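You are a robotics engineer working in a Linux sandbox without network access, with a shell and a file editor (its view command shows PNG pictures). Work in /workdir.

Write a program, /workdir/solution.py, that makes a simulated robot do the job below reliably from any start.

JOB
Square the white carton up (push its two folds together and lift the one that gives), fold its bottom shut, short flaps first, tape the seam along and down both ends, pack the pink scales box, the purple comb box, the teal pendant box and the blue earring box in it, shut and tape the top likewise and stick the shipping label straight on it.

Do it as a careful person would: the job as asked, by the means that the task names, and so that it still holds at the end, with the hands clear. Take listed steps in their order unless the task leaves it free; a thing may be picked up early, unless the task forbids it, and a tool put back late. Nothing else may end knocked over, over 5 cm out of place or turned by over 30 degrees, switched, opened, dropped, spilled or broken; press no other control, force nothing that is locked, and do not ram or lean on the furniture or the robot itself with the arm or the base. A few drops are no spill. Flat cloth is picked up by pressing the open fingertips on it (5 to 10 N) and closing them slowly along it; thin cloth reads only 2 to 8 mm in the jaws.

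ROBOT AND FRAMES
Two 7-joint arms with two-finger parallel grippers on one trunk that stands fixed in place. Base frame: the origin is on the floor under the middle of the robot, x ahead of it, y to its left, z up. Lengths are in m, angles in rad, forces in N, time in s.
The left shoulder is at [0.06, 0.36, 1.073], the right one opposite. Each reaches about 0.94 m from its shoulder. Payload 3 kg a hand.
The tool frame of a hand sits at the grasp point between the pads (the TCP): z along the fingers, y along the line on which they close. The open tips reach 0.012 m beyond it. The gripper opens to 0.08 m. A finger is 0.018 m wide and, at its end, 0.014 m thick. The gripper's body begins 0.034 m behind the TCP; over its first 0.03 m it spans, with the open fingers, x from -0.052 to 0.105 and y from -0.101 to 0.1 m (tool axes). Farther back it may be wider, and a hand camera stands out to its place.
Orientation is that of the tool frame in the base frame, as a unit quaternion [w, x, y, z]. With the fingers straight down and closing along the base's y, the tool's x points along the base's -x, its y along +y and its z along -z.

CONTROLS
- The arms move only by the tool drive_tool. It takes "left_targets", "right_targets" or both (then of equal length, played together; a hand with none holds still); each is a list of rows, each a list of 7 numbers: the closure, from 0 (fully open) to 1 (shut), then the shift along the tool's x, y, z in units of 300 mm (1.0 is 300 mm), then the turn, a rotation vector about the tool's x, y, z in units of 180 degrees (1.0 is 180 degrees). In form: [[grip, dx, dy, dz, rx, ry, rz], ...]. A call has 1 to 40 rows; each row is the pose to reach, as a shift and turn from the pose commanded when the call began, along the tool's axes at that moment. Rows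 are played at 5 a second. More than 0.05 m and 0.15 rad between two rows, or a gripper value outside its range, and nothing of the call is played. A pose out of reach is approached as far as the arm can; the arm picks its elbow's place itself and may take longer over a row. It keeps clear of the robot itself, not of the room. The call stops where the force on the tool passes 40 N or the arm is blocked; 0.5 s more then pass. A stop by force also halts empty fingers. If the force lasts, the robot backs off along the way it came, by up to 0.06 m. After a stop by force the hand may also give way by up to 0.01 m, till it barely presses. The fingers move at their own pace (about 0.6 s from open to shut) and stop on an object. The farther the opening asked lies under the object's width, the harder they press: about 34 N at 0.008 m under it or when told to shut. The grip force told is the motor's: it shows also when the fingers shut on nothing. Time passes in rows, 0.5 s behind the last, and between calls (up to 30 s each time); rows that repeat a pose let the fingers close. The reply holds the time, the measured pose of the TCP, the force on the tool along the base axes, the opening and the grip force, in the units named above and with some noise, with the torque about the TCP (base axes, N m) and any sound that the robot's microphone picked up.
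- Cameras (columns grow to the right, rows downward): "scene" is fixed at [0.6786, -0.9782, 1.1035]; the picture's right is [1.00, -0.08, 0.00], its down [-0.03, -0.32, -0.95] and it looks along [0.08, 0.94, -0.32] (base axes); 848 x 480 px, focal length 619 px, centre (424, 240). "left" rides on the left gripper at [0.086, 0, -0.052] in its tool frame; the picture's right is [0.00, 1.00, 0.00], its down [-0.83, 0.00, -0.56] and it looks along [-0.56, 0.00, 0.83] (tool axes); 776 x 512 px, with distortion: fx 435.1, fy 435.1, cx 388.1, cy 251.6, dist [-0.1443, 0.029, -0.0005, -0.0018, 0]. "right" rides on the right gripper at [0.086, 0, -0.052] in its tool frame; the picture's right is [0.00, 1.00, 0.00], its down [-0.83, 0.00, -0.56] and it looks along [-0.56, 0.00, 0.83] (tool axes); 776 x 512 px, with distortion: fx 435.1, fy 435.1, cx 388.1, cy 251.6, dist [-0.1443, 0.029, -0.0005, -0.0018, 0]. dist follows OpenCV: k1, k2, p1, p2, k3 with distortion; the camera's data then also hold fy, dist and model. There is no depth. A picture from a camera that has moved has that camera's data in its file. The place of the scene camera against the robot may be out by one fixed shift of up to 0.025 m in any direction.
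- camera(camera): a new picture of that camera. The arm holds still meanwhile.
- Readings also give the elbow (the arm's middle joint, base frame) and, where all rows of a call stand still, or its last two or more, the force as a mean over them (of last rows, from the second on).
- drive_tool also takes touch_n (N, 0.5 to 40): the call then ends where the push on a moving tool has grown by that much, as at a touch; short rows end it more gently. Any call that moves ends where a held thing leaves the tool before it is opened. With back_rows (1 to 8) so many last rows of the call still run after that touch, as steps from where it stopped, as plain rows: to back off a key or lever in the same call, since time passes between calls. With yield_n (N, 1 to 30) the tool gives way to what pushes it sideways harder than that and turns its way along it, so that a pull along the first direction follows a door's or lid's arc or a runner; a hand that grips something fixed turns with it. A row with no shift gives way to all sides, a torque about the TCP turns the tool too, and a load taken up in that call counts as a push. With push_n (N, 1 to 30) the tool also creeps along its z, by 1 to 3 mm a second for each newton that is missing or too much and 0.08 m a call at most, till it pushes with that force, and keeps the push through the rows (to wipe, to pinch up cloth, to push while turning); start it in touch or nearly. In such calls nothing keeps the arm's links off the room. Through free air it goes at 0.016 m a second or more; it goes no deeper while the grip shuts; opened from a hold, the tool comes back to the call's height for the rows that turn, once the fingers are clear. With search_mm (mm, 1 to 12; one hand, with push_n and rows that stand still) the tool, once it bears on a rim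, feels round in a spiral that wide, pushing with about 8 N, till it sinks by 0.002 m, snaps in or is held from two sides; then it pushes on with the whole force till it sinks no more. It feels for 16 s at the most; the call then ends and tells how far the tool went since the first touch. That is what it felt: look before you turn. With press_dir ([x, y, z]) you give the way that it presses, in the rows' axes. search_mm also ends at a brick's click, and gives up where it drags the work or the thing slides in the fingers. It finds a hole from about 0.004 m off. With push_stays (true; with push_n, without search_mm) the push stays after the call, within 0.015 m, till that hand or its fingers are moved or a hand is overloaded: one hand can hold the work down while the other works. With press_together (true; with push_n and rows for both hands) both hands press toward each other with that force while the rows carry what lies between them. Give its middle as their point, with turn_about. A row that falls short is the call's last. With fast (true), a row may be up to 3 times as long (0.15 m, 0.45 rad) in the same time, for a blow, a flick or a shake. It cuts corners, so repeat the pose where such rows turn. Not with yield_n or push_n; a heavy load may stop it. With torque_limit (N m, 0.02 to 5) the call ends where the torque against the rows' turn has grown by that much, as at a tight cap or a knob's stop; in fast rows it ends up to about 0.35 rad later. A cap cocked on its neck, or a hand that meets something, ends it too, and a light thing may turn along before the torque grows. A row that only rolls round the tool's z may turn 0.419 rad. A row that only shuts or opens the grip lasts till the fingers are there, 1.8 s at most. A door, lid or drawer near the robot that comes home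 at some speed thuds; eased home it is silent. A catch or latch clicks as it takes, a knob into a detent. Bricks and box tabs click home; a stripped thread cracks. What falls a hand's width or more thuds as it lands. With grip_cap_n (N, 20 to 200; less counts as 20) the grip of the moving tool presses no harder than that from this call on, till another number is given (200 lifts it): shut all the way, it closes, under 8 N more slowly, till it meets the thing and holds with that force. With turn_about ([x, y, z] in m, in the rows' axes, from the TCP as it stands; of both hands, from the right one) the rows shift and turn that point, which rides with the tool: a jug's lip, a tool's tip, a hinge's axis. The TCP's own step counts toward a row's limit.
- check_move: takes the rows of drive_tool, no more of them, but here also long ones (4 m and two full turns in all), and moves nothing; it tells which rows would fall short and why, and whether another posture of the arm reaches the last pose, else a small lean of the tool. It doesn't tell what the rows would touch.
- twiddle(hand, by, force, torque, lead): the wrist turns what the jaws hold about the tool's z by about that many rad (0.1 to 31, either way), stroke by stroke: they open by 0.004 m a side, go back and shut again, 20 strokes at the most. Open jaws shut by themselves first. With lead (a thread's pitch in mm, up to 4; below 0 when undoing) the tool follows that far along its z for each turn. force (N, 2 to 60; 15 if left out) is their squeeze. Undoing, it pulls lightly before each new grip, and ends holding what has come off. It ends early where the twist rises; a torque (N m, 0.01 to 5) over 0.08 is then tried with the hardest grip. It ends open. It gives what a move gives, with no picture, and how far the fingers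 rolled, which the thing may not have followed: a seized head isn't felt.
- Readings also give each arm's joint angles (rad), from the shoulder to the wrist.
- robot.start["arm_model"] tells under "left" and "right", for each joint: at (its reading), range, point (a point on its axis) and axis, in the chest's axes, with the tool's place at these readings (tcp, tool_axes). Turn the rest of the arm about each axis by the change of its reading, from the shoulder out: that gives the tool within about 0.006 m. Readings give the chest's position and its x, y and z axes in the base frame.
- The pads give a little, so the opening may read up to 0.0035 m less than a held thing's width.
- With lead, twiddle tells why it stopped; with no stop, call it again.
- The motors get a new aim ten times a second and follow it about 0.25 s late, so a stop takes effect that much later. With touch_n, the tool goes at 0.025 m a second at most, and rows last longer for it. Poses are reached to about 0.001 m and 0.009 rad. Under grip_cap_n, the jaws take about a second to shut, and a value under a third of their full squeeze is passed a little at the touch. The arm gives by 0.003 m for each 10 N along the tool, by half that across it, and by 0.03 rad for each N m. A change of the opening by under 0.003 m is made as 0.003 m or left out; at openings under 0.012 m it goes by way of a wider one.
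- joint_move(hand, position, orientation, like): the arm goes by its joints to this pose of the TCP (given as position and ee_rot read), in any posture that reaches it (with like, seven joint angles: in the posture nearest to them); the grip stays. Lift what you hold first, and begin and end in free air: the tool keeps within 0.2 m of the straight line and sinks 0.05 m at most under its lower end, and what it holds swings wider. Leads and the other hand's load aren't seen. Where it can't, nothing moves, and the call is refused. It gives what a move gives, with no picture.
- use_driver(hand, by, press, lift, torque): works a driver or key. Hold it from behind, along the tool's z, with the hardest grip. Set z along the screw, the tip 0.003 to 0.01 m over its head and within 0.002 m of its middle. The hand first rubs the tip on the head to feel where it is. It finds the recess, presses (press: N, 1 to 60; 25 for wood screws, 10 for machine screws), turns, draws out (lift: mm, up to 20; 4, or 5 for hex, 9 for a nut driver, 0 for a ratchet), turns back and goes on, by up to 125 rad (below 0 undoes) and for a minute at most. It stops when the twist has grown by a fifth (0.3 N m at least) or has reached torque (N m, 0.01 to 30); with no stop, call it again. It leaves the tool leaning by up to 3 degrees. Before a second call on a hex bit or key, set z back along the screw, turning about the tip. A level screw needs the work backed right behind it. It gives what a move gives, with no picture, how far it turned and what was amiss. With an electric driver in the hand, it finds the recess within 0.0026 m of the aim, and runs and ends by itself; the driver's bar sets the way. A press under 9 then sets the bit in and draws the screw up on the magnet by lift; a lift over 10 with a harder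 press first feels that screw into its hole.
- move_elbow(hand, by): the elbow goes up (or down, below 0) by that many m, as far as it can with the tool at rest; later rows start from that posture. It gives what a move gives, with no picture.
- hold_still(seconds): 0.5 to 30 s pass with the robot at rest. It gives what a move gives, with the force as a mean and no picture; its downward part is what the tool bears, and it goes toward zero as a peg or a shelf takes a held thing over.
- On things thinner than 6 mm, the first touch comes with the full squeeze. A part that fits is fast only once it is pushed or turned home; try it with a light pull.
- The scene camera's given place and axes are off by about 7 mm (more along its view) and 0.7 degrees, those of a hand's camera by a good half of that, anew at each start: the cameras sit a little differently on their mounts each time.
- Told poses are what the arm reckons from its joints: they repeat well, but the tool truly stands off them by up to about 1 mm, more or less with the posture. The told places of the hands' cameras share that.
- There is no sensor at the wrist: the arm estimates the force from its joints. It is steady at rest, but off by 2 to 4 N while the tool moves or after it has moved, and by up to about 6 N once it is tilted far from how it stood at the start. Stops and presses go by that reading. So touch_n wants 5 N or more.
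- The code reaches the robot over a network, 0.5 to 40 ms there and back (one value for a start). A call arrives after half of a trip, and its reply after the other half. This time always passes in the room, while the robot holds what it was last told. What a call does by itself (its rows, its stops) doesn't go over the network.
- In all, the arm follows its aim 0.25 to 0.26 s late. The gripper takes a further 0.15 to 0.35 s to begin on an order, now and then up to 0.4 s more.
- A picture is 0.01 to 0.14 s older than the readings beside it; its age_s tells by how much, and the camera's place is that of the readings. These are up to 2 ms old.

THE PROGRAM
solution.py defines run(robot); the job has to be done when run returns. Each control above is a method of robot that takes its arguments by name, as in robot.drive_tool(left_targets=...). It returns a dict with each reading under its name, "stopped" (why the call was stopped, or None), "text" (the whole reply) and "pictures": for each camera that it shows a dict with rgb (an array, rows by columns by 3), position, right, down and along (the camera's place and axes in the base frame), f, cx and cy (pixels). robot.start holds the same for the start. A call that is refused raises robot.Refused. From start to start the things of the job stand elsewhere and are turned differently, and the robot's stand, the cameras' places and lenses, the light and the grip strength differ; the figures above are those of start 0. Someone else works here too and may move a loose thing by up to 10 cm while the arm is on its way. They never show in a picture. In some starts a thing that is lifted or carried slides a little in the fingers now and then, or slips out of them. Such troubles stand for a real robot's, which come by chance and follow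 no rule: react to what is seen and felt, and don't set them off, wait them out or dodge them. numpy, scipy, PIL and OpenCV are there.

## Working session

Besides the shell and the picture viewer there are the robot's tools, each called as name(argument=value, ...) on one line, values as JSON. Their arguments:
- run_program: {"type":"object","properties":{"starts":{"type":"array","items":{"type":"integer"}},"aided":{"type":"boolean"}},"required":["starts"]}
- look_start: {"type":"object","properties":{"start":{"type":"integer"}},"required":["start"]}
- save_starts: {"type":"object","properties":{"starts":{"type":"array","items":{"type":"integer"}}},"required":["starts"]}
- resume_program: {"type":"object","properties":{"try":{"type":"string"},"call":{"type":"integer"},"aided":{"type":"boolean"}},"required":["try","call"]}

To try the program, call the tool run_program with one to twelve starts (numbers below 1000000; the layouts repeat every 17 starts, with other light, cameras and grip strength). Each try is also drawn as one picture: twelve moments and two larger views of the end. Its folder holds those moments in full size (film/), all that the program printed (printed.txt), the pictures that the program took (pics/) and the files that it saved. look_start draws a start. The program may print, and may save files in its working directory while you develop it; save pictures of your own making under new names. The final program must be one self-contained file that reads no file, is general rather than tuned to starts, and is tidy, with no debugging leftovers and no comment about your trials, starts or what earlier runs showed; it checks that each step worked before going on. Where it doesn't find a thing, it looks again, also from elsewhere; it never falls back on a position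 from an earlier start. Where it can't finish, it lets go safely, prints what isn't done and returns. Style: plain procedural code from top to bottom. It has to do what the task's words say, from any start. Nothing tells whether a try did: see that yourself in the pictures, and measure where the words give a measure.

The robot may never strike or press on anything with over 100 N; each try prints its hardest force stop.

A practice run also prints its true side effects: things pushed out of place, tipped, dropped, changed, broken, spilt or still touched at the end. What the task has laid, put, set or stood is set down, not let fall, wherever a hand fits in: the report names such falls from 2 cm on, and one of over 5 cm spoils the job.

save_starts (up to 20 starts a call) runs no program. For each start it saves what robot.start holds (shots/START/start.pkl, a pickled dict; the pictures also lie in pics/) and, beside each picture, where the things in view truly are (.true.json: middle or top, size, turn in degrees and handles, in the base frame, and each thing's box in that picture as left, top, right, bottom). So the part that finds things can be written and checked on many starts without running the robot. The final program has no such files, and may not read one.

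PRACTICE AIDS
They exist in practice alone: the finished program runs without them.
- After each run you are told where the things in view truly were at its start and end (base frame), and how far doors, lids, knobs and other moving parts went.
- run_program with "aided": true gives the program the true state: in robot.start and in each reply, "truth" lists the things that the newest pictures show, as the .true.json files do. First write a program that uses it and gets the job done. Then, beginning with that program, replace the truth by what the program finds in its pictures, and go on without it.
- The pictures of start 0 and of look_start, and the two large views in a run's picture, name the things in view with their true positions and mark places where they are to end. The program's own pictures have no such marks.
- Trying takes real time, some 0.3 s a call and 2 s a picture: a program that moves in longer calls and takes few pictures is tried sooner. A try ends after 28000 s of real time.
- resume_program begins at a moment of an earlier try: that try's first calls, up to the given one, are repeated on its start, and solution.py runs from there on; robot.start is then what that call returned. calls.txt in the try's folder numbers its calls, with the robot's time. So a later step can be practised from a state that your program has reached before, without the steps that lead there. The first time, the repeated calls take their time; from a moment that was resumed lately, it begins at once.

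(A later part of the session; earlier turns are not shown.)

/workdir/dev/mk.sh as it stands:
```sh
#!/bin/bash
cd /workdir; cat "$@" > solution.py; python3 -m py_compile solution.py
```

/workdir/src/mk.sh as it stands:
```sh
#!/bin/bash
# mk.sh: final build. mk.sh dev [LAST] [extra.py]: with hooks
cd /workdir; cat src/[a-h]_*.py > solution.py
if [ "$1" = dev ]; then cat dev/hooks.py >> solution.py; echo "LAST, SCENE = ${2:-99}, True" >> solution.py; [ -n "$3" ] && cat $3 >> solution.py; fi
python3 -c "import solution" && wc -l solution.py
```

View /workdir/dev/m.jpg

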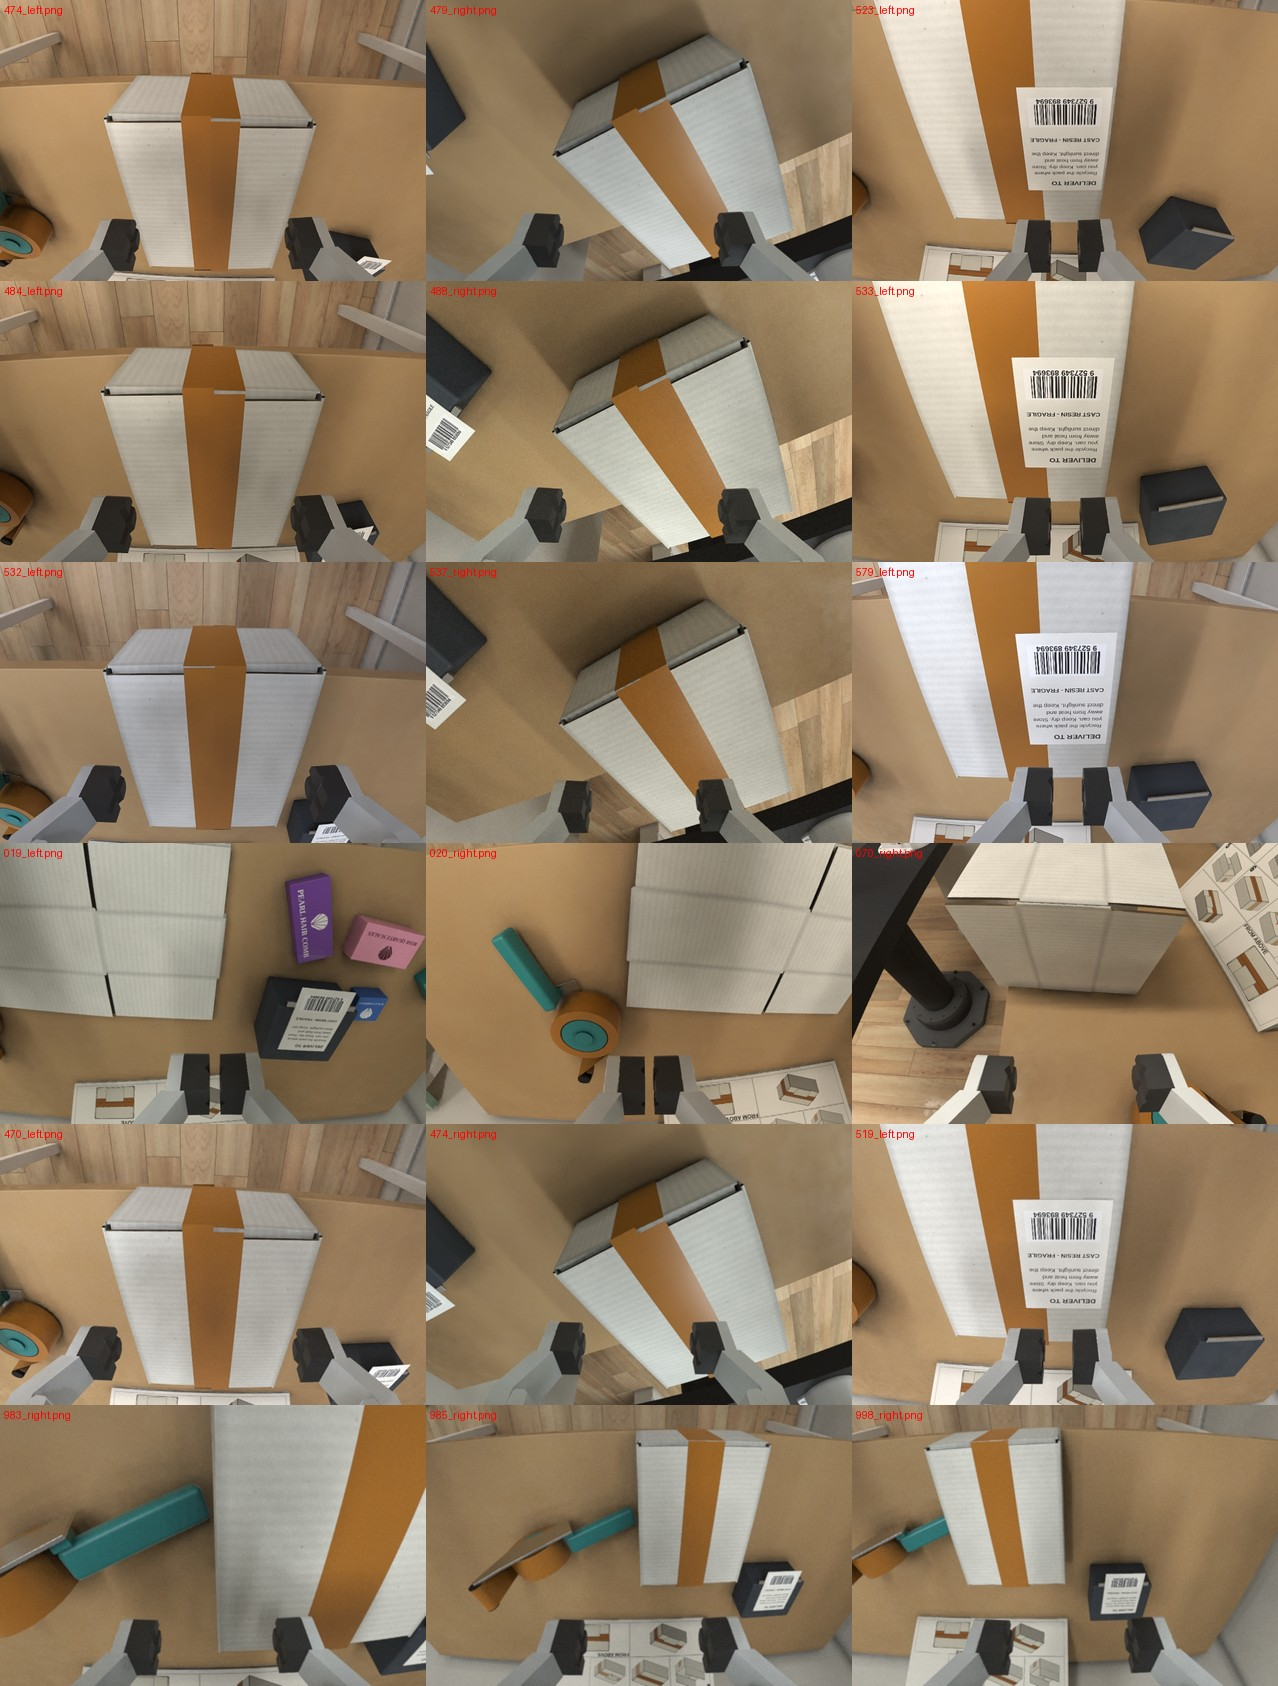

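View /workdir/runs/100_start37/film.png

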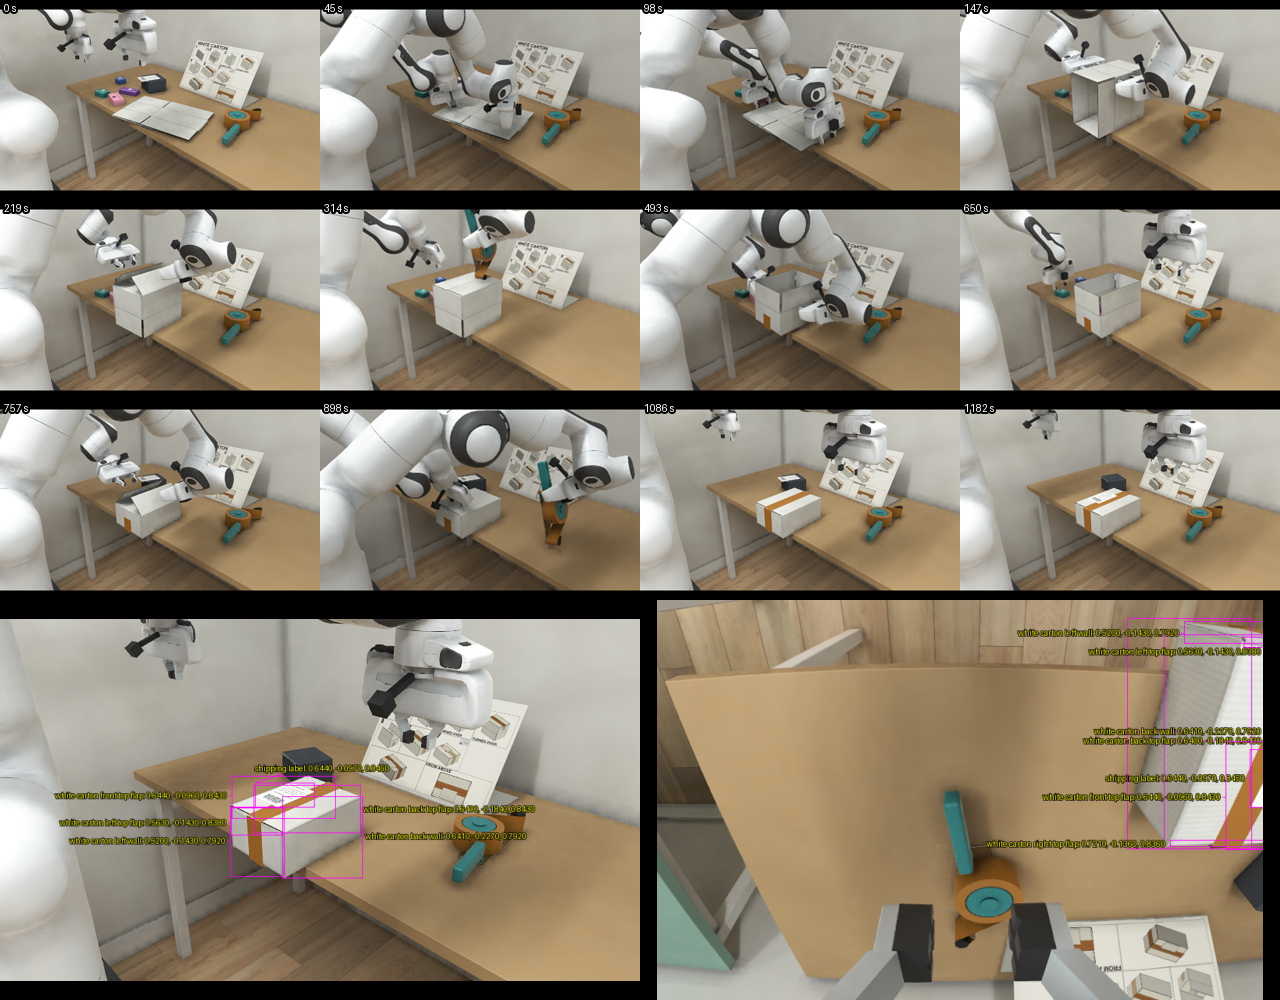

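```bash
cd /workdir && cat src/c_vis.py src/d_things.py
```

```text
# ---------------------------------------------------------------- seeing

CAMERA = pose([0.0864, 0, -0.0522], rot(Y, -34.22) @ rot(Z, 90))
# Each hue begins at one colour and is full at another; colours are log(red / green), log(blue / green).
HUES = {"pink": ((0.09, 0.04), (0.23, 0.1)), "purple": ((0.16, 0.12), (0.3, 0.32)),
        "teal": ((0.12, -0.28), (-0.16, -0.19)), "blue": ((0.05, 0.04), (-0.05, 0.19)),
        "brown": ((0.1, -0.2), (0.22, -0.44))}


def project(view, points):
    """The pixels (column, row) of points in the base frame; NaN behind the camera or far outside."""
    p = (points - view["eye"][:3, 3]) @ view["eye"][:3, :3]
    depth = np.where(p[..., 2] > 0.01, p[..., 2], np.nan)
    x, y = p[..., 0] / depth, p[..., 1] / depth
    r2 = x * x + y * y
    k1, k2, p1, p2, k3 = view["dist"]
    k = np.where(r2 < 2.0, 1 + r2 * (k1 + r2 * (k2 + r2 * k3)), np.nan)
    return (view["cx"] + view["f"] * (x * k + 2 * p1 * x * y + p2 * (r2 + 2 * x * x)),
            view["cy"] + view["fy"] * (y * k + 2 * p2 * x * y + p1 * (r2 + 2 * y * y)))


def sample(view, layer, points):
    """A layer's values at the points; NaN outside the picture and behind the fingers."""
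    u, v = np.nan_to_num(project(view, points), nan=-9.0)
    return map_coordinates(view[layer], [v, u], order=1, cval=np.nan)


def make_view(picture, opening, camera):
    """Turns a hand camera's picture into one layer per colour. The fingers' grey, as first seen, is the white."""
    view = {k: picture[k] for k in ("f", "fy", "cx", "cy", "dist")}
    told = pose(picture["position"], np.column_stack([picture[k] for k in ("right", "down", "along")]))
    view["tool"] = tool = told @ inv(CAMERA)
    view["eye"] = tool @ camera["mount"] @ CAMERA
    r, g, b = np.log(cv2.GaussianBlur(picture["rgb"].astype(np.float32), (0, 0), 0.8) + 4).transpose(2, 0, 1)
    view.update(red=r - g, yellow=b - g, light=g)
    greys = apply(tool, [[0.0096, side * (opening / 2 + y), z] for side in (1, -1)
                         for y in (0.0105, 0.0115, 0.0125) for z in (-0.003, 0, 0.003)])
    u, v, light = (view[k] - camera.setdefault(k, np.nanmedian(sample(view, k, greys)))
                   for k in ("red", "yellow", "light"))
    fingers = np.zeros(g.shape, np.uint8)
    for side in (1, -1):
        corners = [[x, side * (opening / 2 + y), z] for x in (-0.011, 0.012)
                   for y, z in ((-0.002, 0.012), (0.016, 0.012), (-0.002, -0.04), (0.032, -0.03))]
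        pixels = np.column_stack(project(view, apply(tool, corners)))
        cv2.fillConvexPoly(fingers, cv2.convexHull(np.int32(pixels[np.isfinite(pixels[:, 0])])), 1)
    hidden = np.where(fingers > 0, np.nan, 0)
    grey = np.clip(2 - np.hypot(u - 0.03, v + 0.04) / 0.1, 0, 1)
    view["pad"] = np.clip(np.median(g) + 0.3 - g, 0, 1)
    view["black"] = np.clip(-0.3 - light, 0, 0.7) / 0.7 + hidden
    view["white"] = grey * np.clip(light + 1.9, 0, 0.7) / 0.7 + hidden
    view["paper"] = grey * np.clip(light + 0.7, 0, 0.7) / 0.7 + hidden
    for name, (begin, full) in HUES.items():
        (a, b), du, dv = np.subtract(full, begin), u - begin[0], v - begin[1]
        view[name] = np.clip((du * a + dv * b - 1.5 * abs(du * b - dv * a)) / (a * a + b * b), 0, 1) + hidden
    return view


def prism(colour, corners, bottom, top, spacing=0.008):
    """An upright prism as points on its edges, each with the normals of the two faces that meet there."""
    a = np.array([[x, y, 0.0] for x, y in corners])
    b = np.roll(a, -1, axis=0)
    normals = [unit(np.cross(q - p, Z)) for p, q in zip(a, b)]
    points = []
    for i, (p, q) in enumerate(zip(a, b)):
        for start, end, other in ((p + top * Z, q + top * Z, Z), (p + bottom * Z, q + bottom * Z, -Z),
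                                  (p + bottom * Z, p + top * Z, normals[i - 1])):
            n = round(norm(end - start) / spacing)
            points += [(start + (k + 0.5) / n * (end - start), normals[i], other) for k in range(n)]
    return (colour, *np.array(points).transpose(1, 0, 2))


def block(colour, size, middle=(0, 0, 0), spacing=0.008):
    (x, y, z), (a, b, c) = middle, np.asarray(size) / 2
    return prism(colour, [(x - a, y - b), (x + a, y - b), (x + a, y + b), (x - a, y + b)], z - c, z + c, spacing)


def drum(colour, x, y, radius, bottom, top):
    angles = np.linspace(0, 2 * np.pi, 20, endpoint=False)
    return prism(colour, np.column_stack([x + radius * np.cos(angles), y + radius * np.sin(angles)]), bottom, top,
                 min(0.008, radius / 2))


def contrast(views, model, poses, reach):
    """For each pose, from 0 to 1: how much of the model's colour ends just at its outline."""
    R, t = poses[:, :3, :3], poses[:, None, :3, 3]
    total = seen = outline = 0
    for view in views:
        eye = (view["eye"][:3, 3] - t) @ R
        for colour, points, first, second in model:
            rim = (((eye - points) * first).sum(2) > 0) != (((eye - points) * second).sum(2) > 0)
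            out = reach * (first + second) / (1 + (first * second).sum(1, keepdims=True))
            inside, outside = (sample(view, colour, p @ R.transpose(0, 2, 1) + t) for p in (points - out, points + out))
            valid = rim & np.isfinite(inside - outside)
            total = total + np.where(valid, inside - outside, 0).sum(1)
            seen, outline = seen + valid.sum(1), outline + rim.sum(1)
    return total / np.maximum(seen, 0.6 * outline / len(views))


def refine(views, model, T, reach, free=(0, 1, 5)):
    """The pose near T whose outline fits best, and how well. free: shifts along and turns about T's axes."""
    lever = max(norm(part[1], axis=1).max() for part in model)

    def moved(values):
        change = np.zeros(6)
        change[list(free)] = values
        return T @ pose(change[:3], Rotation.from_rotvec(change[3:] / lever).as_matrix())

    fine = max(0.0003, 0.003 * min(norm(view["eye"][:3, 3] - T[:3, 3]) for view in views))
    best = np.zeros(len(free))
    for reach in np.geomspace(reach, fine, 4):
        simplex = best + reach * np.vstack([np.zeros(len(free)), np.eye(len(free))])
        best = minimize(lambda v: -sum(contrast(views, model, moved(v)[None], reach * s)[0] for s in (0.5, 1)), best,
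                        method="Nelder-Mead",
                        options=dict(initial_simplex=simplex, xatol=reach / 12, fatol=1, maxfev=60 * len(free))).x
    return moved(best), contrast(views, model, moved(best)[None], max(2 * fine, 0.002))[0]


def best_of(fits):
    return max(fits, key=lambda fit: fit[1])


def search(views, model, middle, radius, yaws, step):
    """The best upright pose of the model within radius of middle, and how well it fits."""
    colour, points = model[0][:2]
    anchor = points.mean(0)
    offsets = np.arange(-radius, radius + 1e-6, step)
    spots = np.array([middle + x * X + y * Y + anchor[2] * Z for x in offsets for y in offsets])
    patch = np.array([[x, y, 0] for x in (-1, 0, 1) for y in (-1, 0, 1)]) * step * 1.5
    filled = np.max([np.nan_to_num(sample(view, colour, spots[:, None] + patch)).mean(1) for view in views], axis=0)
    spots = spots[(filled > 0.3) | (norm((spots - middle)[:, :2], axis=1) < 2 * step)]
    turns = [rot(Z, yaw) for yaw in yaws]
    poses = np.array([pose(spot - R @ anchor, R) for spot in spots for R in turns])
    thinned = [(part[0], *(a[::max(1, len(a) // 80)] for a in part[1:])) for part in model]
    scores = np.concatenate([contrast(views, thinned, poses[i:i + 2000], step) for i in range(0, len(poses), 2000)])
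    fits = []
    for _ in range(3):
        T = poses[scores.argmax()]
        fits.append(refine(views, model, T, step))
        scores[(norm(poses[:, :3, 3] - T[:3, 3], axis=1) < 2.5 * step) & (poses[:, :3, 0] @ T[:3, 0] > 0.9)] = -1
    return best_of(fits)


def calibrate(pictures, opening):
    """Finds how a hand's camera sits on its mount from the edges of the dark finger pads."""
    camera = {"mount": np.eye(4)}
    views = [make_view(picture, opening, camera) for picture in pictures]
    view = dict(views[0], pad=np.min([view["pad"] for view in views], axis=0))
    edges = [(np.multiply([x, opening / 2 + y, z], [1, side, 1]), first, second)
             for side in (1, -1) for k in np.linspace(0, 1, 6)
             for x, y, z, first, second in ((0.0096, 0.003 + 0.004 * k, 0.0094, X, Z),
                                            (-0.008, 0.001 + 0.005 * k, -0.0056, -X, -Z),
                                            (0.0096, 0.0091, 0.012 * k - 0.0046, X, side * Y),
                                            (0.013 * k - 0.0062, 0.0083, -0.0056, -Z, side * Y))]
    pads = [("pad", *np.array(edges).transpose(1, 0, 2))]
    steps = np.arange(-0.0135, 0.014, 0.0015)
    poses = np.array([view["tool"] @ pose([x, y, z]) for x in steps for y in steps for z in steps])
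    seen, _ = refine([view], pads, poses[contrast([view], pads, poses, 0.0015).argmax()], 0.0015, (0, 1, 2, 3))
    camera = {"mount": inv(seen) @ view["tool"]}
    make_view(pictures[0], opening, camera)
    return camera


# ---------------------------------------------------------------- the things on the table

TABLE = 0.74  # height of the table top
BOXES = {"pink": (0.1, 0.055, 0.032), "purple": (0.11, 0.05, 0.024), "teal": (0.07, 0.05, 0.028),
         "blue": (0.055, 0.05, 0.03)}

# The carton's lowest and highest corner at each stage, from the middle of its walls.
SHAPES = {"flat": ([-0.136, -0.207, -0.007], [0.136, 0.207, 0.003]),
          "lying": ([-0.136, -0.0888, -0.1235], [0.136, 0.0888, 0.1235]),
          "standing": ([-0.1235, -0.0888, -0.136], [0.1235, 0.0888, 0.136]),
          "bottom up": ([-0.1235, -0.0888, -0.136], [0.1235, 0.0888, 0.0535]),
          "on end": ([-0.136, -0.0888, -0.1235], [0.0535, 0.0888, 0.1235]),
          "open": ([-0.1235, -0.0888, -0.052], [0.1235, 0.0888, 0.136]),
          "shut": ([-0.1235, -0.0888, -0.052], [0.1235, 0.0888, 0.0535])}

# What each thing looks like, and the room it takes as blocks (lowest and highest corner), in its own frame.
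models = {name: [block(name, size)] for name, size in BOXES.items()}
models["gun"] = [drum("teal", 0.0345, 0.0092, 0.0365, 0.0259, 0.026),
                 block("teal", (0.121, 0.019, 0.032), (-0.092, -0.017, 0), 0.006)]
models["label"] = [block("paper", (0.114, 0.076, 0.0002), spacing=0.004),
                   block("black", (0.118, 0.12, 0.075), (0.03, 0, -0.0375), 0.016)]
solids = {name: [(-np.array(size) / 2, np.array(size) / 2)] for name, size in BOXES.items()}
solids["gun"] = [([-0.153, -0.028, -0.029], [-0.03, -0.005, 0.017]), ([-0.035, -0.045, -0.029], [0.09, 0.03, 0.029]),
                 ([-0.002, 0.03, -0.029], [0.074, 0.063, 0.029]), ([0.09, -0.063, -0.029], [0.154, 0.03, 0.029])]
solids["label"] = [([-0.03, -0.06, -0.075], [0.09, 0.06, 0.002]), ([-0.057, -0.04, -0.004], [-0.03, 0.04, 0.002])]

things = {}  # the poses of the things that are on the table
cameras = {}


def look(hand):
    ask("camera", camera=hand)
    return make_view(latest["pictures"][hand], width(hand), cameras[hand])


def see(name, views, radius=0.13):
    """Looks for a thing around its last place. Notes its pose and returns True if it is there."""
    last = things[name]
    spread, step = {"gun": (180, 0.008), "label": (60, 0.008), "carton": (45, 0.012)}.get(name, (90, 0.008))
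    best = search(views, models[name], last[:3, 3], radius, yaw_of(last) + np.arange(-spread, spread, 9), step)
    unmoved = refine(views, models[name], last, step / 2)
    found, fit = unmoved if unmoved[1] > max(0.45, best[1] - 0.1) else best
    if fit > 0.45:
        things[name] = found
    return fit > 0.45


def locate(name, hand, height=0.98):
    """Finds a thing from above its last place, else from places along the table."""
    x, y = things[name][:2, 3]
    above = (min(x - 0.02 - 0.8 * (height - 0.98), 0.74), y, height, 0.13)
    for x, y, z, radius in [above] + [(0.56, y + dy, 1.1, 0.45) for dy in (0, 0.18, -0.18)]:
        spot = pose([x, y, z], axes())
        if reachable(hand, spot):
            travel(height, **{hand: spot})
            view = look(hand)
            if see(name, [view], radius):
                return view
    raise Trouble(f"the {name} {'box ' * (name in BOXES)}is not to be seen")


def shape_carton(stage, T):
    """Notes the carton's stage and place. Flaps are narrower than their walls; those on top are left out."""
    low, high = np.array(SHAPES[stage])
    colour, points, first, second = block("white", high - low, (low + high) / 2)
    along, up, top = {"flat": (1, 0, 1), "lying": (2, 0, 0.11), "on end": (2, 0, 0.11)}.get(stage, (0, 2, 0.048))
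    points[abs(points[:, up]) > 0.054, along] *= 1 - 0.004 / high[along]
    if stage == "flat":  # it gapes a little toward its right fold
        points[:, 2] -= 0.02 * points[:, 1] * (points[:, 2] > -0.006)
    keep = points[:, 2] < top
    models["carton"] = [(colour, points[keep], first[keep], second[keep])]
    solids["carton"] = [(low, high)]
    things["carton"] = at_height(T, TABLE - low[2])


def locate_carton(slopes=(0,)):
    """Both hands stand off at the erect carton's sides and look at it. slopes: how its long walls may lean."""
    colour, points, *normals = models["carton"][0]
    shapes = [[(colour, points + slope * (points[:, 2:] - points[:, 2].min()) * Y, *normals)] for slope in slopes]
    for height, lean, radius in ((0.93, 85, 0.12), (1.05, 68, 0.25)):
        x, y = things["carton"][:2, 3]
        spots = {hand: pose([x, min(y + side * 0.28, 0.17), height], axes(side * 90, lean))
                 for hand, side in SIDE.items()}
        tuck_elbow(spots["left"])
        travel(0, **spots)
        views = [look(hand) for hand in HANDS]
        rough, _ = search(views, models["carton"], things["carton"][:3, 3], radius, np.arange(-45, 45, 9), 0.012)
        (left, left_fit), (right, right_fit) = (best_of(refine([view], shape, rough, 0.01) for shape in shapes)
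                                                for view in views)
        if min(left_fit, right_fit) > 0.4 and close(left, right, 0.035, 8):
            things["carton"] = between(left, right, 0.5)
            return things["carton"]
    raise Trouble("the carton does not have the shape it should")


def survey():
    """Calibrates the hand cameras and finds everything on the table."""
    pictures = {hand: [latest["pictures"][hand]] for hand in HANDS}
    for x, left, right in ((0.55, 0.3, -0.5), (0.62, 0.12, -0.26)):
        move(pose([x, left, 1.08], axes()), pose([x, right, 1.08], axes()), rest=1)
        for hand in HANDS:
            ask("camera", camera=hand)
            pictures[hand].append(latest["pictures"][hand])
    views = {}
    for hand in HANDS:
        cameras[hand] = calibrate(pictures[hand], width(hand))
        views[hand] = [make_view(picture, width(hand), cameras[hand]) for picture in pictures[hand][1:]]
    shape_carton("flat", placed(0.7, -0.2, 0))
    things["gun"] = placed(0.75, -0.5, TABLE + 0.029)
    things["label"] = placed(0.8, 0.15, TABLE + 0.075)
    things.update({name: placed(0.72, 0.2, TABLE + size[2] / 2) for name, size in BOXES.items()})
    for name in things:
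        hand = "right" if name in ("carton", "gun") else "left"
        if not see(name, views[hand], 0.3):
            locate(name, hand, 1.05)


# ---------------------------------------------------------------- keeping clear

def cloud(blocks, spacing=0.012):
    """Points that fill blocks."""
    grids = [[np.linspace(a, b, int((b - a) / spacing) + 2) for a, b in zip(low, high)] for low, high in blocks]
    return np.concatenate([np.stack(np.meshgrid(*grid), axis=-1).reshape(-1, 3) for grid in grids])


BODY = np.concatenate([cloud([([-0.025, -0.102, -0.11], [0.025, 0.102, -0.036]),
                              ([-0.052, -0.02, -0.098], [-0.025, 0.02, -0.058]),
                              ([0.025, -0.015, -0.072], [0.108, 0.015, -0.034])]),
                       cloud([([-0.045, -0.045, -0.22], [0.045, 0.045, -0.11])], 0.025)])
FINGER = cloud([([-0.009, 0, -0.015], [0.009, 0.014, 0.012]), ([-0.01, 0, -0.036], [0.01, 0.026, -0.018])])


def hand_points(T, opening):
    finger = FINGER + opening / 2 * Y
    return apply(T, np.concatenate([BODY, finger, finger * [1, -1, 1]]))


def obstacles(*names):
    return [(things[name], low, high) for name in names for low, high in solids[name]]


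def others(name):
    """All that stands on the table but one thing, and the board at the table's far side."""
    return obstacles(*(other for other in things if other != name)) + [(np.eye(4), [0.96, -0.45, 0], [2, 0.1, 2])]


def gap(points, blocks):
    """The least distance of points from blocks; below 0 where they reach into one."""
    least = np.inf
    for T, low, high in blocks:
        local = (points - T[:3, 3]) @ T[:3, :3]
        outside = np.maximum(low - local, local - high)
        least = min(least, (norm(np.maximum(outside, 0), axis=1) + np.minimum(outside.max(1), 0)).min())
    return least
```

```bash
cd /workdir && cat src/e_boxes.py src/f_carton.py
```

```text
# ---------------------------------------------------------------- the boxes

WORK = placed(0.645, -0.138, 0)  # where the erect carton stands: both hands reach all round it
CARRY = 0.98  # a height at which a held box passes over the open flaps

# The hand fits into the carton only across its middle, 0.028 m to one side, so the boxes are stacked there. For each:
# that side, where its middle goes across the carton, how high its bottom is, and how far above that it is held.
STACK = {"pink": (1, 0, 0.004, 0.023), "purple": (1, 0, 0.036, 0.016),
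         "teal": (-1, -0.036, 0.06, 0.016), "blue": (1, 0.036, 0.06, 0.016)}


def other_boxes(name):
    return [other for other in BOXES if other in things and other != name]


def box_gap(name, blocks):
    return gap(apply(things[name], cloud(solids[name])), blocks)


def box_grasp(name, B, blocks, room=0.006):
    """The grasp with the most room for the left hand on a box at B, or None. The wrist keeps off the open flaps."""
    side, across, _, hold = STACK[name]
    best = None
    for yaw in yaw_of(B) + np.arange(-360, 361, 180):
        T = tips([*B[:2, 3], TABLE + hold], axes(yaw), (0.028 - side * across, 0, 0))
        in_reach = -170 < yaw < 70 and reachable("left", T) and reachable("left", at_height(T, CARRY))
        if in_reach and T[1, 3] > WORK[1, 3] + 0.23:
            free = min(gap(hand_points(T, BOXES[name][1] + 0.016), blocks), 0.02 - abs(yaw - 60 * side) * 1e-5)
            if free > room:
                best, room = T, free
    return best


def drag_path(name, keep_out, to_grasp):
    """Tool poses that slide a box under two fingertips out of keep_out and, if asked, to where it can be grasped."""
    B, blocks, outline = things[name], others(name), cloud(solids[name])
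    x, y, z = B[:3, 3]
    length, _, height = BOXES[name]

    def is_free(T):
        points = hand_points(T, 0.02)
        return (-170 < np.degrees(to_numbers(T)[5]) < 70 and reachable("left", T)
                and min(gap(points, blocks), points[:, 2].min() - TABLE) > 0.008)

    spots = [(tilt, tips(apply(B, [end * (length / 2 - 0.022), across, height / 2]), axes(yaw, lean) @ rot(X, tilt),
                         (-0.009 * np.sign(lean), 0.024 * np.sign(tilt), 0.012)))
             for across in (0, -0.012, 0.012)
             for lean, tilt in ((0, 0), (-15, 0), (20, 0), (-30, 0), (0, -15), (0, 15), (-25, -15), (-25, 15), (40, 0))
             for end in (0, -1, 1) for yaw in (0, -30, 30, -60, 60, -90, -120, -150)]
    spots = [(tilt, T) for tilt, T in spots if is_free(T) and is_free(raised(T, 0.05))]
    shifts = np.arange(-0.2, 0.201, 0.02)
    changes = sorted(((dx, dy, turn) for dx in shifts for dy in shifts for turn in range(-60, 61, 30)),
                     key=lambda change: np.hypot(*change[:2]) + abs(change[2]) / 1500)
    room = min(0.005, box_gap(name, blocks) - 0.001)
    for dx, dy, turn in changes:
        goal = placed(x + dx, y + dy, z, yaw_of(B) + turn)
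        if x + dx < min(x, 0.62) or y + dy > max(y, 0.32) or gap(apply(goal, outline), blocks + keep_out) < 0.012:
            continue
        slides = [between(B, goal, share) for share in np.linspace(0, 1, 9)]
        if all(gap(apply(T, outline), blocks) > room for T in slides) and (
                not to_grasp or box_grasp(name, goal, blocks + keep_out, 0.012) is not None):
            for tilt, spot in spots:  # a tilted hand bears with one finger, which cannot turn the box
                path = [T @ inv(B) @ spot for T in slides]
                if not (tilt and turn) and all(map(is_free, path[::-1])):
                    return path
    return None


def next_drag(name, keep_out, to_grasp):
    """The box to slide, and its path: the given box if it can go, else the nearest one that can make way for it."""
    for wanted in sorted({True, to_grasp}, reverse=True):
        path = drag_path(name, keep_out, wanted)
        if path:
            return name, path
    middle = things[name][:3, 3]
    for size in (1, 0.7):
        around = [(pose(middle), size * np.array([-0.11, -0.2, -1]), size * np.array([0.11, 0.16, 0.005]))]
        for other in sorted(other_boxes(name), key=lambda other: norm(things[other][:2, 3] - middle[:2])):
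            path = box_gap(other, around) < 0 and drag_path(other, keep_out + around, False)
            if path:
                return other, path
    raise Trouble(f"there is no room to take the {name} box")


def hover(name, hand, T, height):
    """Goes to T and looks again. True if the thing is still about where it was."""
    before = things[name]
    travel(height, **{hand: T})
    if see(name, [look(hand)]) and norm((things[name] - before)[:3, 3]) < 0.02:
        return close(before, things[name], 0.008, 8)
    move(**{hand: at_height(T, height)})
    locate(name, hand, height)
    return False


def drag_box(name, path):
    before = things[name]
    grip(left=0.02)
    if not hover(name, "left", raised(path[0], 0.04), CARRY):
        return
    path = [pose(things[name][:3, 3] - before[:3, 3]) @ T for T in path]
    move(left=raised(path[0], 0.01), step=0.01, touch_n=6)
    if move(left=raised(path[0], -0.006), step=0.002, touch_n=5):
        height = aims["left"][2, 3] - 0.0025
        try:
            move(left=[at_height(T, height) for T in path], step=0.008, turn=0.06, rest=1)
            things[name] = path[-1] @ inv(path[0]) @ things[name]
        except Trouble as trouble:
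            print(f"The {name} box did not slide all the way, because {trouble}.")
    move(left=raised(aims["left"], 0.05))
    locate(name, "left")


def clear_boxes(keep_out):
    """Slides the boxes out of the given blocks."""
    for _ in range(12):
        name = min(BOXES, key=lambda name: box_gap(name, keep_out))
        if box_gap(name, keep_out) > 0:
            return
        drag_box(*next_drag(name, keep_out, False))
    raise Trouble("the boxes are in the carton's way")


def pick_box(name):
    view = locate(name, "left")
    for other in other_boxes(name):
        see(other, [view])
    for _ in range(10):
        grasp = box_grasp(name, things[name], others(name))
        if grasp is None:
            drag_box(*next_drag(name, [], True))
            continue
        before = things[name]
        grip(left=BOXES[name][1] + 0.016)
        if not hover(name, "left", raised(grasp, 0.045), CARRY):
            continue
        grasp = things[name] @ inv(before) @ grasp
        move(left=raised(grasp, 0.035))
        if not move(left=grasp, step=0.004, rest=1, touch_n=6):
            grip(left=0, grip_cap_n=20)
            if abs(width("left") - BOXES[name][1]) < 0.007:
                return
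            grip(left=0.07)
        locate(name, "left")
    raise Trouble(f"the {name} box could not be grasped")


def stow_box(name):
    """Sets the held box on the stack in the carton. Down on the carton's floor, a tilt keeps the wrist clear."""
    side, _, bottom, hold = STACK[name]
    tilt = 7 if bottom < 0.01 else 0
    K, R = at_height(things["carton"], TABLE), rot(Y, tilt) @ axes(side * 90)
    place = K @ pose([-0.001 * tilt, side * 0.028, bottom + hold + 0.0004 * tilt], R)
    travel(CARRY, left=at_height(K @ pose(0.028 * Y, R), CARRY))
    for off in (0, -0.006, 0.006, -0.012, 0.012):  # the carton rocks on its seam, so its rim may stand to one side
        entry = pose(side * off * Y) @ place
        move(left=at_height(entry, CARRY - 0.02), rest=1)
        touched = move(left=[at_height(entry, TABLE + 0.12), raised(place, 0.012)], step=0.005, touch_n=9)
        if not touched or aims["left"][2, 3] < TABLE + 0.11:
            break
    else:
        raise Trouble("the hand does not fit into the carton")
    if aims["left"][2, 3] < place[2, 3] + 0.014:
        move(left=at_height(place, TABLE + 0.028), step=0.002, touch_n=5)
    grip(left=BOXES[name][1] + 0.012)
    move(left=at_height(place, CARRY - 0.02), step=0.02)


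def in_carton(name):
    """Looks into the open carton from above for a box's colour."""
    K = things["carton"]
    travel(CARRY - 0.02, left=at_height(K, CARRY) @ pose([0, 0, 0], axes(90 * STACK[name][0])))
    spots = apply(K, cloud([([-0.11, -0.075, 0], [0.11, 0.075, 0])], 0.005))
    return np.nansum(sample(look("left"), name, spots) > 0.5) > 30


def pack_boxes():
    true_up("open")
    park("right")
    for name in BOXES:
        for _ in range(6):
            try:
                pick_box(name)
                stow_box(name)
            except Slipped:
                grip(left=BOXES[name][1] + 0.012)
            things[name] = placed(*aims["left"][:2, 3], TABLE + BOXES[name][2] / 2)
            if in_carton(name):
                break
        else:
            raise Trouble(f"the {name} box could not be packed")
        del things[name]


# ---------------------------------------------------------------- squaring and turning the carton

def at_folds(F, left, right, leans=(8, -12), depths=(0.008, 0.008)):
    """Both hands' poses with the fingers' inner edges, so far from their tips, at points (y, z) over the table."""
    return [at_height(F, TABLE) @ tips([0, *point], axes(side * 90, lean), (0.009, 0, 0.012 - depth))
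            for side, point, lean, depth in zip((1, -1), (left, right), leans, depths)]


def squeeze():
    return (force("left")[1] - force("right")[1]) / 2


def locate_flat():
    y = things["carton"][1, 3]
    travel(1, **{hand: pose([0.6, y + side * 0.19, 1], axes()) for hand, side in SIDE.items()})
    if not see("carton", [look(hand) for hand in HANDS]):
        park("left")
        locate("carton", "right", 1.08)


def lay_out():
    """Slides the flat carton, and any box in its way, so that there is room at both folds and at the work place."""
    fixed, outline = obstacles("gun", "label"), cloud(solids["carton"], 0.02)

    def worth(F):
        hands = np.concatenate([hand_points(T, 0.05) for T in at_folds(F, (0.216, 0.01), (-0.216, 0.01))])
        points = np.concatenate([hands, apply(F, outline)])
        crowding = sum(max(F[1, 3] + 0.3 - things[name][1, 3], 0) for name in BOXES)
        detour = 0.01 * abs(F[1, 3] - WORK[1, 3]) + 0.0005 * abs(yaw_of(F))
        return min(gap(points, fixed), 0.015) - 0.02 * crowding - detour

    for _ in range(4):
        F = things["carton"]
        places = [placed(WORK[0, 3], y, F[2, 3], yaw) for y in np.arange(-0.33, -0.1, 0.005) for yaw in (0, -5, 5)]
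        goal = max(places, key=worth)
        clear_boxes([(goal, [-0.145, -0.21, -1], [0.145, 0.212, 0.01]), (goal, [-0.05, 0, -1], [0.05, 0.245, 0.01]),
                     (WORK, [-0.14, -0.1, 0], [0.24, 0.105, 0.93])])
        if close(F, goal, 0.008, 3):
            return
        grip(0.004, 0.004)
        pair = [tips(apply(F, [-0.02, side * 0.155, 0.011]), rot(Y, -12) @ axes(side * 58)) for side in (1, -1)]
        travel(0.92, left=raised(pair[0], 0.07), right=raised(pair[1], 0.07))
        for hand, T in zip(HANDS, pair):
            move(**{hand: raised(T, 0.008)}, step=0.006, touch_n=8)
            move(**{hand: raised(aims[hand], -0.02)}, step=0.002, touch_n=5)
        pair = [raised(aims[hand], -0.003) for hand in HANDS]
        move_both([pair] + [[between(F, goal, share) @ inv(F) @ T for T in pair] for share in np.linspace(0.1, 1, 10)],
                  step=0.006, turn=0.04, rest=1)
        things["carton"] = goal
        locate_flat()
    raise Trouble("the flat carton could not be laid out")


# While the carton opens, its bottom corner stays on the table and both folds rise. Each line gives:
# the slope of the long and of the short wall, the hands' leans, how far along its wall each hand is,
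# how deep below the fingertips each bears, how far the corner has slid, and the slack at each hand.
OPENING = np.array([[0, 0, 8, -12, 0.24, 0.17, 0.008, 0.008, 0, 0],
                    [0, 20, 8, -12, 0.24, 0.17, 0.008, 0.008, 0, 0],
                    [0, 33, 12, -8, 0.24, 0.17, 0.008, 0.008, 0, 0.001],
                    [15, 40, 25, 8, 0.24, 0.17, 0.008, 0.008, 0.015, 0.003],
                    [26, 54, 38, 15, 0.24, 0.17, 0.008, 0.008, 0.05, 0.002],
                    [34, 66, 52, 25, 0.24, 0.17, 0.008, 0.008, 0.09, 0.003],
                    [45, 72, 65, 40, 0.235, 0.17, 0.004, 0.004, 0.13, 0.004],
                    [57, 75, 75, 58, 0.225, 0.165, 0, 0, 0.13, 0.004],
                    [68, 45, 78, 58, 0.225, 0.165, 0, 0, 0.13, 0.004],
                    [70, 20, 78, 52, 0.225, 0.165, 0, 0, 0.13, 0.004]])


def heading(degrees):
    return np.array([np.cos(np.radians(degrees)), np.sin(np.radians(degrees))])


def open_tube(F, half):
    """Opens the carton at F past square and leaves it lying. The fingers press both folds, half from its middle.

    Returns False if it stays flat.
    """
    def pair(long, short, left_lean, right_lean, left, right, left_depth, right_depth, slid, slack):
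        corner = np.array([half - 0.24 + slid, 0.009])
        return at_folds(F, corner + left * heading(long) + [slack, 0],
                        corner + (right + 2 * half - 0.41) * heading(180 - short) - [slack, 0],
                        (left_lean, right_lean), (left_depth, right_depth))

    def follow(lines):
        move_both([pair(*line) for a, b in zip(lines, lines[1:]) for line in np.linspace(a, b, 13)[1:]], rest=2)

    def upright(slope, slack):
        left = np.array([half - 0.106, 0.009]) + 0.225 * heading(slope)
        return at_folds(F, left, left + (0.1775 + slack) * heading(slope + 90), (85, 85), (0, 0))

    before = squeeze()
    follow(OPENING[:3])
    if squeeze() > before + 6:
        follow(OPENING[2::-1])
        move(*at_folds(F, (0.215, 0.012), (-0.215, 0.012)), step=0.004)
        return False
    follow(OPENING[2:8])
    inward, before = 0.0015 * unit(aims["right"][:3, 3] - aims["left"][:3, 3]), squeeze()
    for _ in range(8):
        move(pose(inward) @ aims["left"], pose(-inward) @ aims["right"], rest=2)
        if squeeze() > before + 6:
            break
    ask("hold_still", seconds=4)  # the creases take a set
    follow(OPENING[7:])
    move(right=pose(-0.03 * Y) @ aims["right"], step=0.005)
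    move(right=upright(90, 0.03)[1])
    move(left=[upright(slope, 0)[0] for slope in np.linspace(70, 90, 11)], rest=2)
    move(right=upright(90, -0.001)[1], step=0.005, rest=2)
    move(*(pose(0.03 * side * Y) @ aims[hand] for hand, side in SIDE.items()), step=0.005, rest=2)
    shape_carton("lying", F @ pose([0, half - 0.1945, 0]))
    return True


def press_folds():
    """Brings the fingers against both folds of the flat carton. Returns its pose and half their distance."""
    for _ in range(4):
        lay_out()
        F = things["carton"]
        grip(0.05, 0.05)
        left, right = at_folds(F, (0.215, 0.07), (-0.215, 0.07))
        tuck_elbow(left)
        travel(0.95, left=left, right=right)
        see("carton", [look(hand) for hand in HANDS])
        if close(F, things["carton"], 0.012, 4):
            if not (move(*at_folds(F, (0.215, 0.025), (-0.215, 0.025)), step=0.015, touch_n=8)
                    or move(*at_folds(F, (0.215, 0.01), (-0.215, 0.01)), step=0.004, rest=2, touch_n=8)):
                for half in np.arange(0.209, 0.194, -0.002):
                    move(*at_folds(F, (half, 0.01), (-half, 0.01)), rest=2)
                    if squeeze() > 7:
                        return F, half
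        locate_flat()
    raise Trouble("the fingers do not meet the carton's folds")


def square_up():
    if not any(open_tube(*press_folds()) for _ in range(4)):
        raise Trouble("neither fold gives")
    locate_carton(np.linspace(-0.24, 0.24, 7))  # lying on a short wall, it sags to either side
    carry_carton("standing", WORK, 90, (0.05, 0), 90, 0.07)


def carry_carton(stage, goal, pitch, hold, lean, opening):
    """Presses the long walls between both hands and moves the carton to goal, just over the table, pitching it forward.

    stage is what it then is; hold (x, z) and lean say where and how the fingers then bear on it.
    """
    K, corners = things["carton"], cloud([SHAPES[stage]], 1)

    def pair(share, half, lift):
        T = between(K, goal, share) @ pose([0, 0, 0], rot(Y, pitch * (share - 1)))
        T = raised(T, TABLE + lift - apply(T, corners)[:, 2].min())
        return [T @ tips([hold[0], side * half, hold[1]], axes(side * 90, lean), (0.009 * (lean < 90), 0, 0.012))
                for side in (1, -1)]

    grip(opening, opening)
    move_both([pair(0, 0.16, 0.05), pair(0, 0.15, 0)])
    move(*pair(0, 0.096, 0), step=0.008, rest=2)
    for half in np.arange(0.087, 0.08, -0.001):
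        move(*pair(0, half, 0.003), step=0.002, rest=2)
        if squeeze() > 8:
            break
    else:
        raise Trouble("the fingers do not meet the carton's walls")
    move_both([pair(share, half, 0.013 if pitch else 0.005) for share in np.linspace(0, 1, 25)], step=0.012, rest=2)
    move(*pair(1, half, 0.002), step=0.003, rest=1)
    move(*pair(1, 0.11, 0.002), step=0.005, rest=1)
    move(*pair(1, 0.15, 0.05))
    shape_carton(stage, goal)


def true_up(stage):
    """Finds the carton and, where need be, moves it back to the work place. Returns its pose."""
    for _ in range(4):
        K = locate_carton()
        if close(at_height(K, 0), WORK, 0.008, 2.5):
            return K
        carry_carton(stage, WORK, 0, (np.clip(WORK[0, 3] + 0.015 - K[0, 3], -0.07, 0), 0.044), 77, 0.07)
    raise Trouble("the carton does not stay in its place")


def turn_over():
    shape_carton("bottom up", things["carton"])
    locate_carton()
    carry_carton("on end", pose(0.055 * X) @ WORK, 90, (0.02, 0.015), 90, 0.03)
    locate_carton()
    carry_carton("open", WORK, 90, (0.022, 0.044), 77, 0.07)


# ---------------------------------------------------------------- folding

def fold_short_flaps(C):
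    """Bends both end flaps far in, so that they stay flat, each with one finger. C lies between the creases."""
    def pair(inward, z, lean, pitch):
        return [C @ tips([end * (0.1218 - inward), 0, z], rot(Y, -pitch * (end > 0)) @ axes(-90 * end, lean),
                         (0, -0.054, 0.012)) for end in (-1, 1)]

    grip(0.08, 0.08)
    move(C @ pose([-0.18, 0.15, 0.15], axes(90, 30)), C @ pose([0.12, -0.16, 0.15], axes(-90, 30)))
    move(*pair(-0.015, 0.115, 20, 25))
    move(*pair(-0.015, 0.072, 20, 22), step=0.01)
    move_both([pair(0.005, 0.072, 20, 20), pair(0.02, 0.069, 20, 18), pair(0.032, 0.062, 20, 16),
               pair(0.042, 0.045, 20, 14), pair(0.042, 0.02, 18, 10)], step=0.005, rest=1)
    blocked = move_both([pair(0.04, 0, 16, 5), pair(0.038, -0.036, 15, 0), pair(0.028, -0.037, 15, 0)],
                        step=0.003, touch_n=25)
    ask("hold_still", seconds=3)  # the creases take a set
    move_both([pair(0.038, -0.025, 15, 0), pair(0.04, 0.02, 16, 5), pair(0.042, 0.1, 20, 12)], step=0.008)
    move(C @ pose([-0.15, 0.14, 0.13], axes(90, 40)), C @ pose([0.1, -0.14, 0.13], axes(-90, 40)))
    return not blocked


def fold_long_flaps(C):
    """Bends both long flaps down flat and lets them spring back half way. False if they jam."""
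    def pair(angle, off):
        radius, lean = 0.065 - angle * 0.0001, 65 - 0.1 * max(angle - 45, 0)
        y, z = [0.0868, 0.001] + radius * heading(90 + angle) + (0.0108 + off) * heading(angle)
        return [C @ tips([-0.025 * side, side * y, z], axes(side * 90, lean), (0, 0, 0.005)) for side in (1, -1)]

    grip(0.05, 0.05)
    move_both([pair(0, 0.03), pair(0, 0.008)], rest=1)
    reached = 0
    for angle in (45, 90):
        if move_both([pair(a, 0) for a in np.linspace(reached, angle, 12)], rest=3, touch_n=20):
            break
        reached = angle
    move_both([pair(a, 0.003) for a in np.linspace(reached, 0, 12)])
    return reached == 90


def spread_long_flaps(C):
    """Bends both long flaps back upright, so that the hands fit between them again."""
    grip(0.02, 0.02)
    for y, z, step in ((0.13, 0.15, 0.04), (0.045, 0.12, 0.04), (0.045, 0.068, 0.01), (0.09, 0.068, 0.005),
                       (0.075, 0.15, 0.01)):
        move(*(C @ tips([-0.03 * side, side * y, z], axes(side * 90, 35)) for side in (1, -1)), step=step, rest=2)


def fold_flaps(stage):
    for attempt in range(3):
        if attempt:
            spread_long_flaps(raised(true_up(stage), 0.0505))
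        C = raised(true_up(stage), 0.0505)
        if fold_short_flaps(C) and fold_long_flaps(C):
            return
    raise Trouble("the flaps do not fold down")
```

```bash
cd /workdir && src/mk.sh && cp solution.py dev/fallback_101.py && md5sum solution.py && grep -n "truth\|open(\|pickle\|import " solution.py
```

```text
1400 solution.py
89030829ee3936d734c7a107b92c205b  solution.py
5:import cv2
6:import numpy as np
7:from scipy.ndimage import map_coordinates
8:from scipy.optimize import minimize
9:from scipy.spatial.transform import Rotation
```

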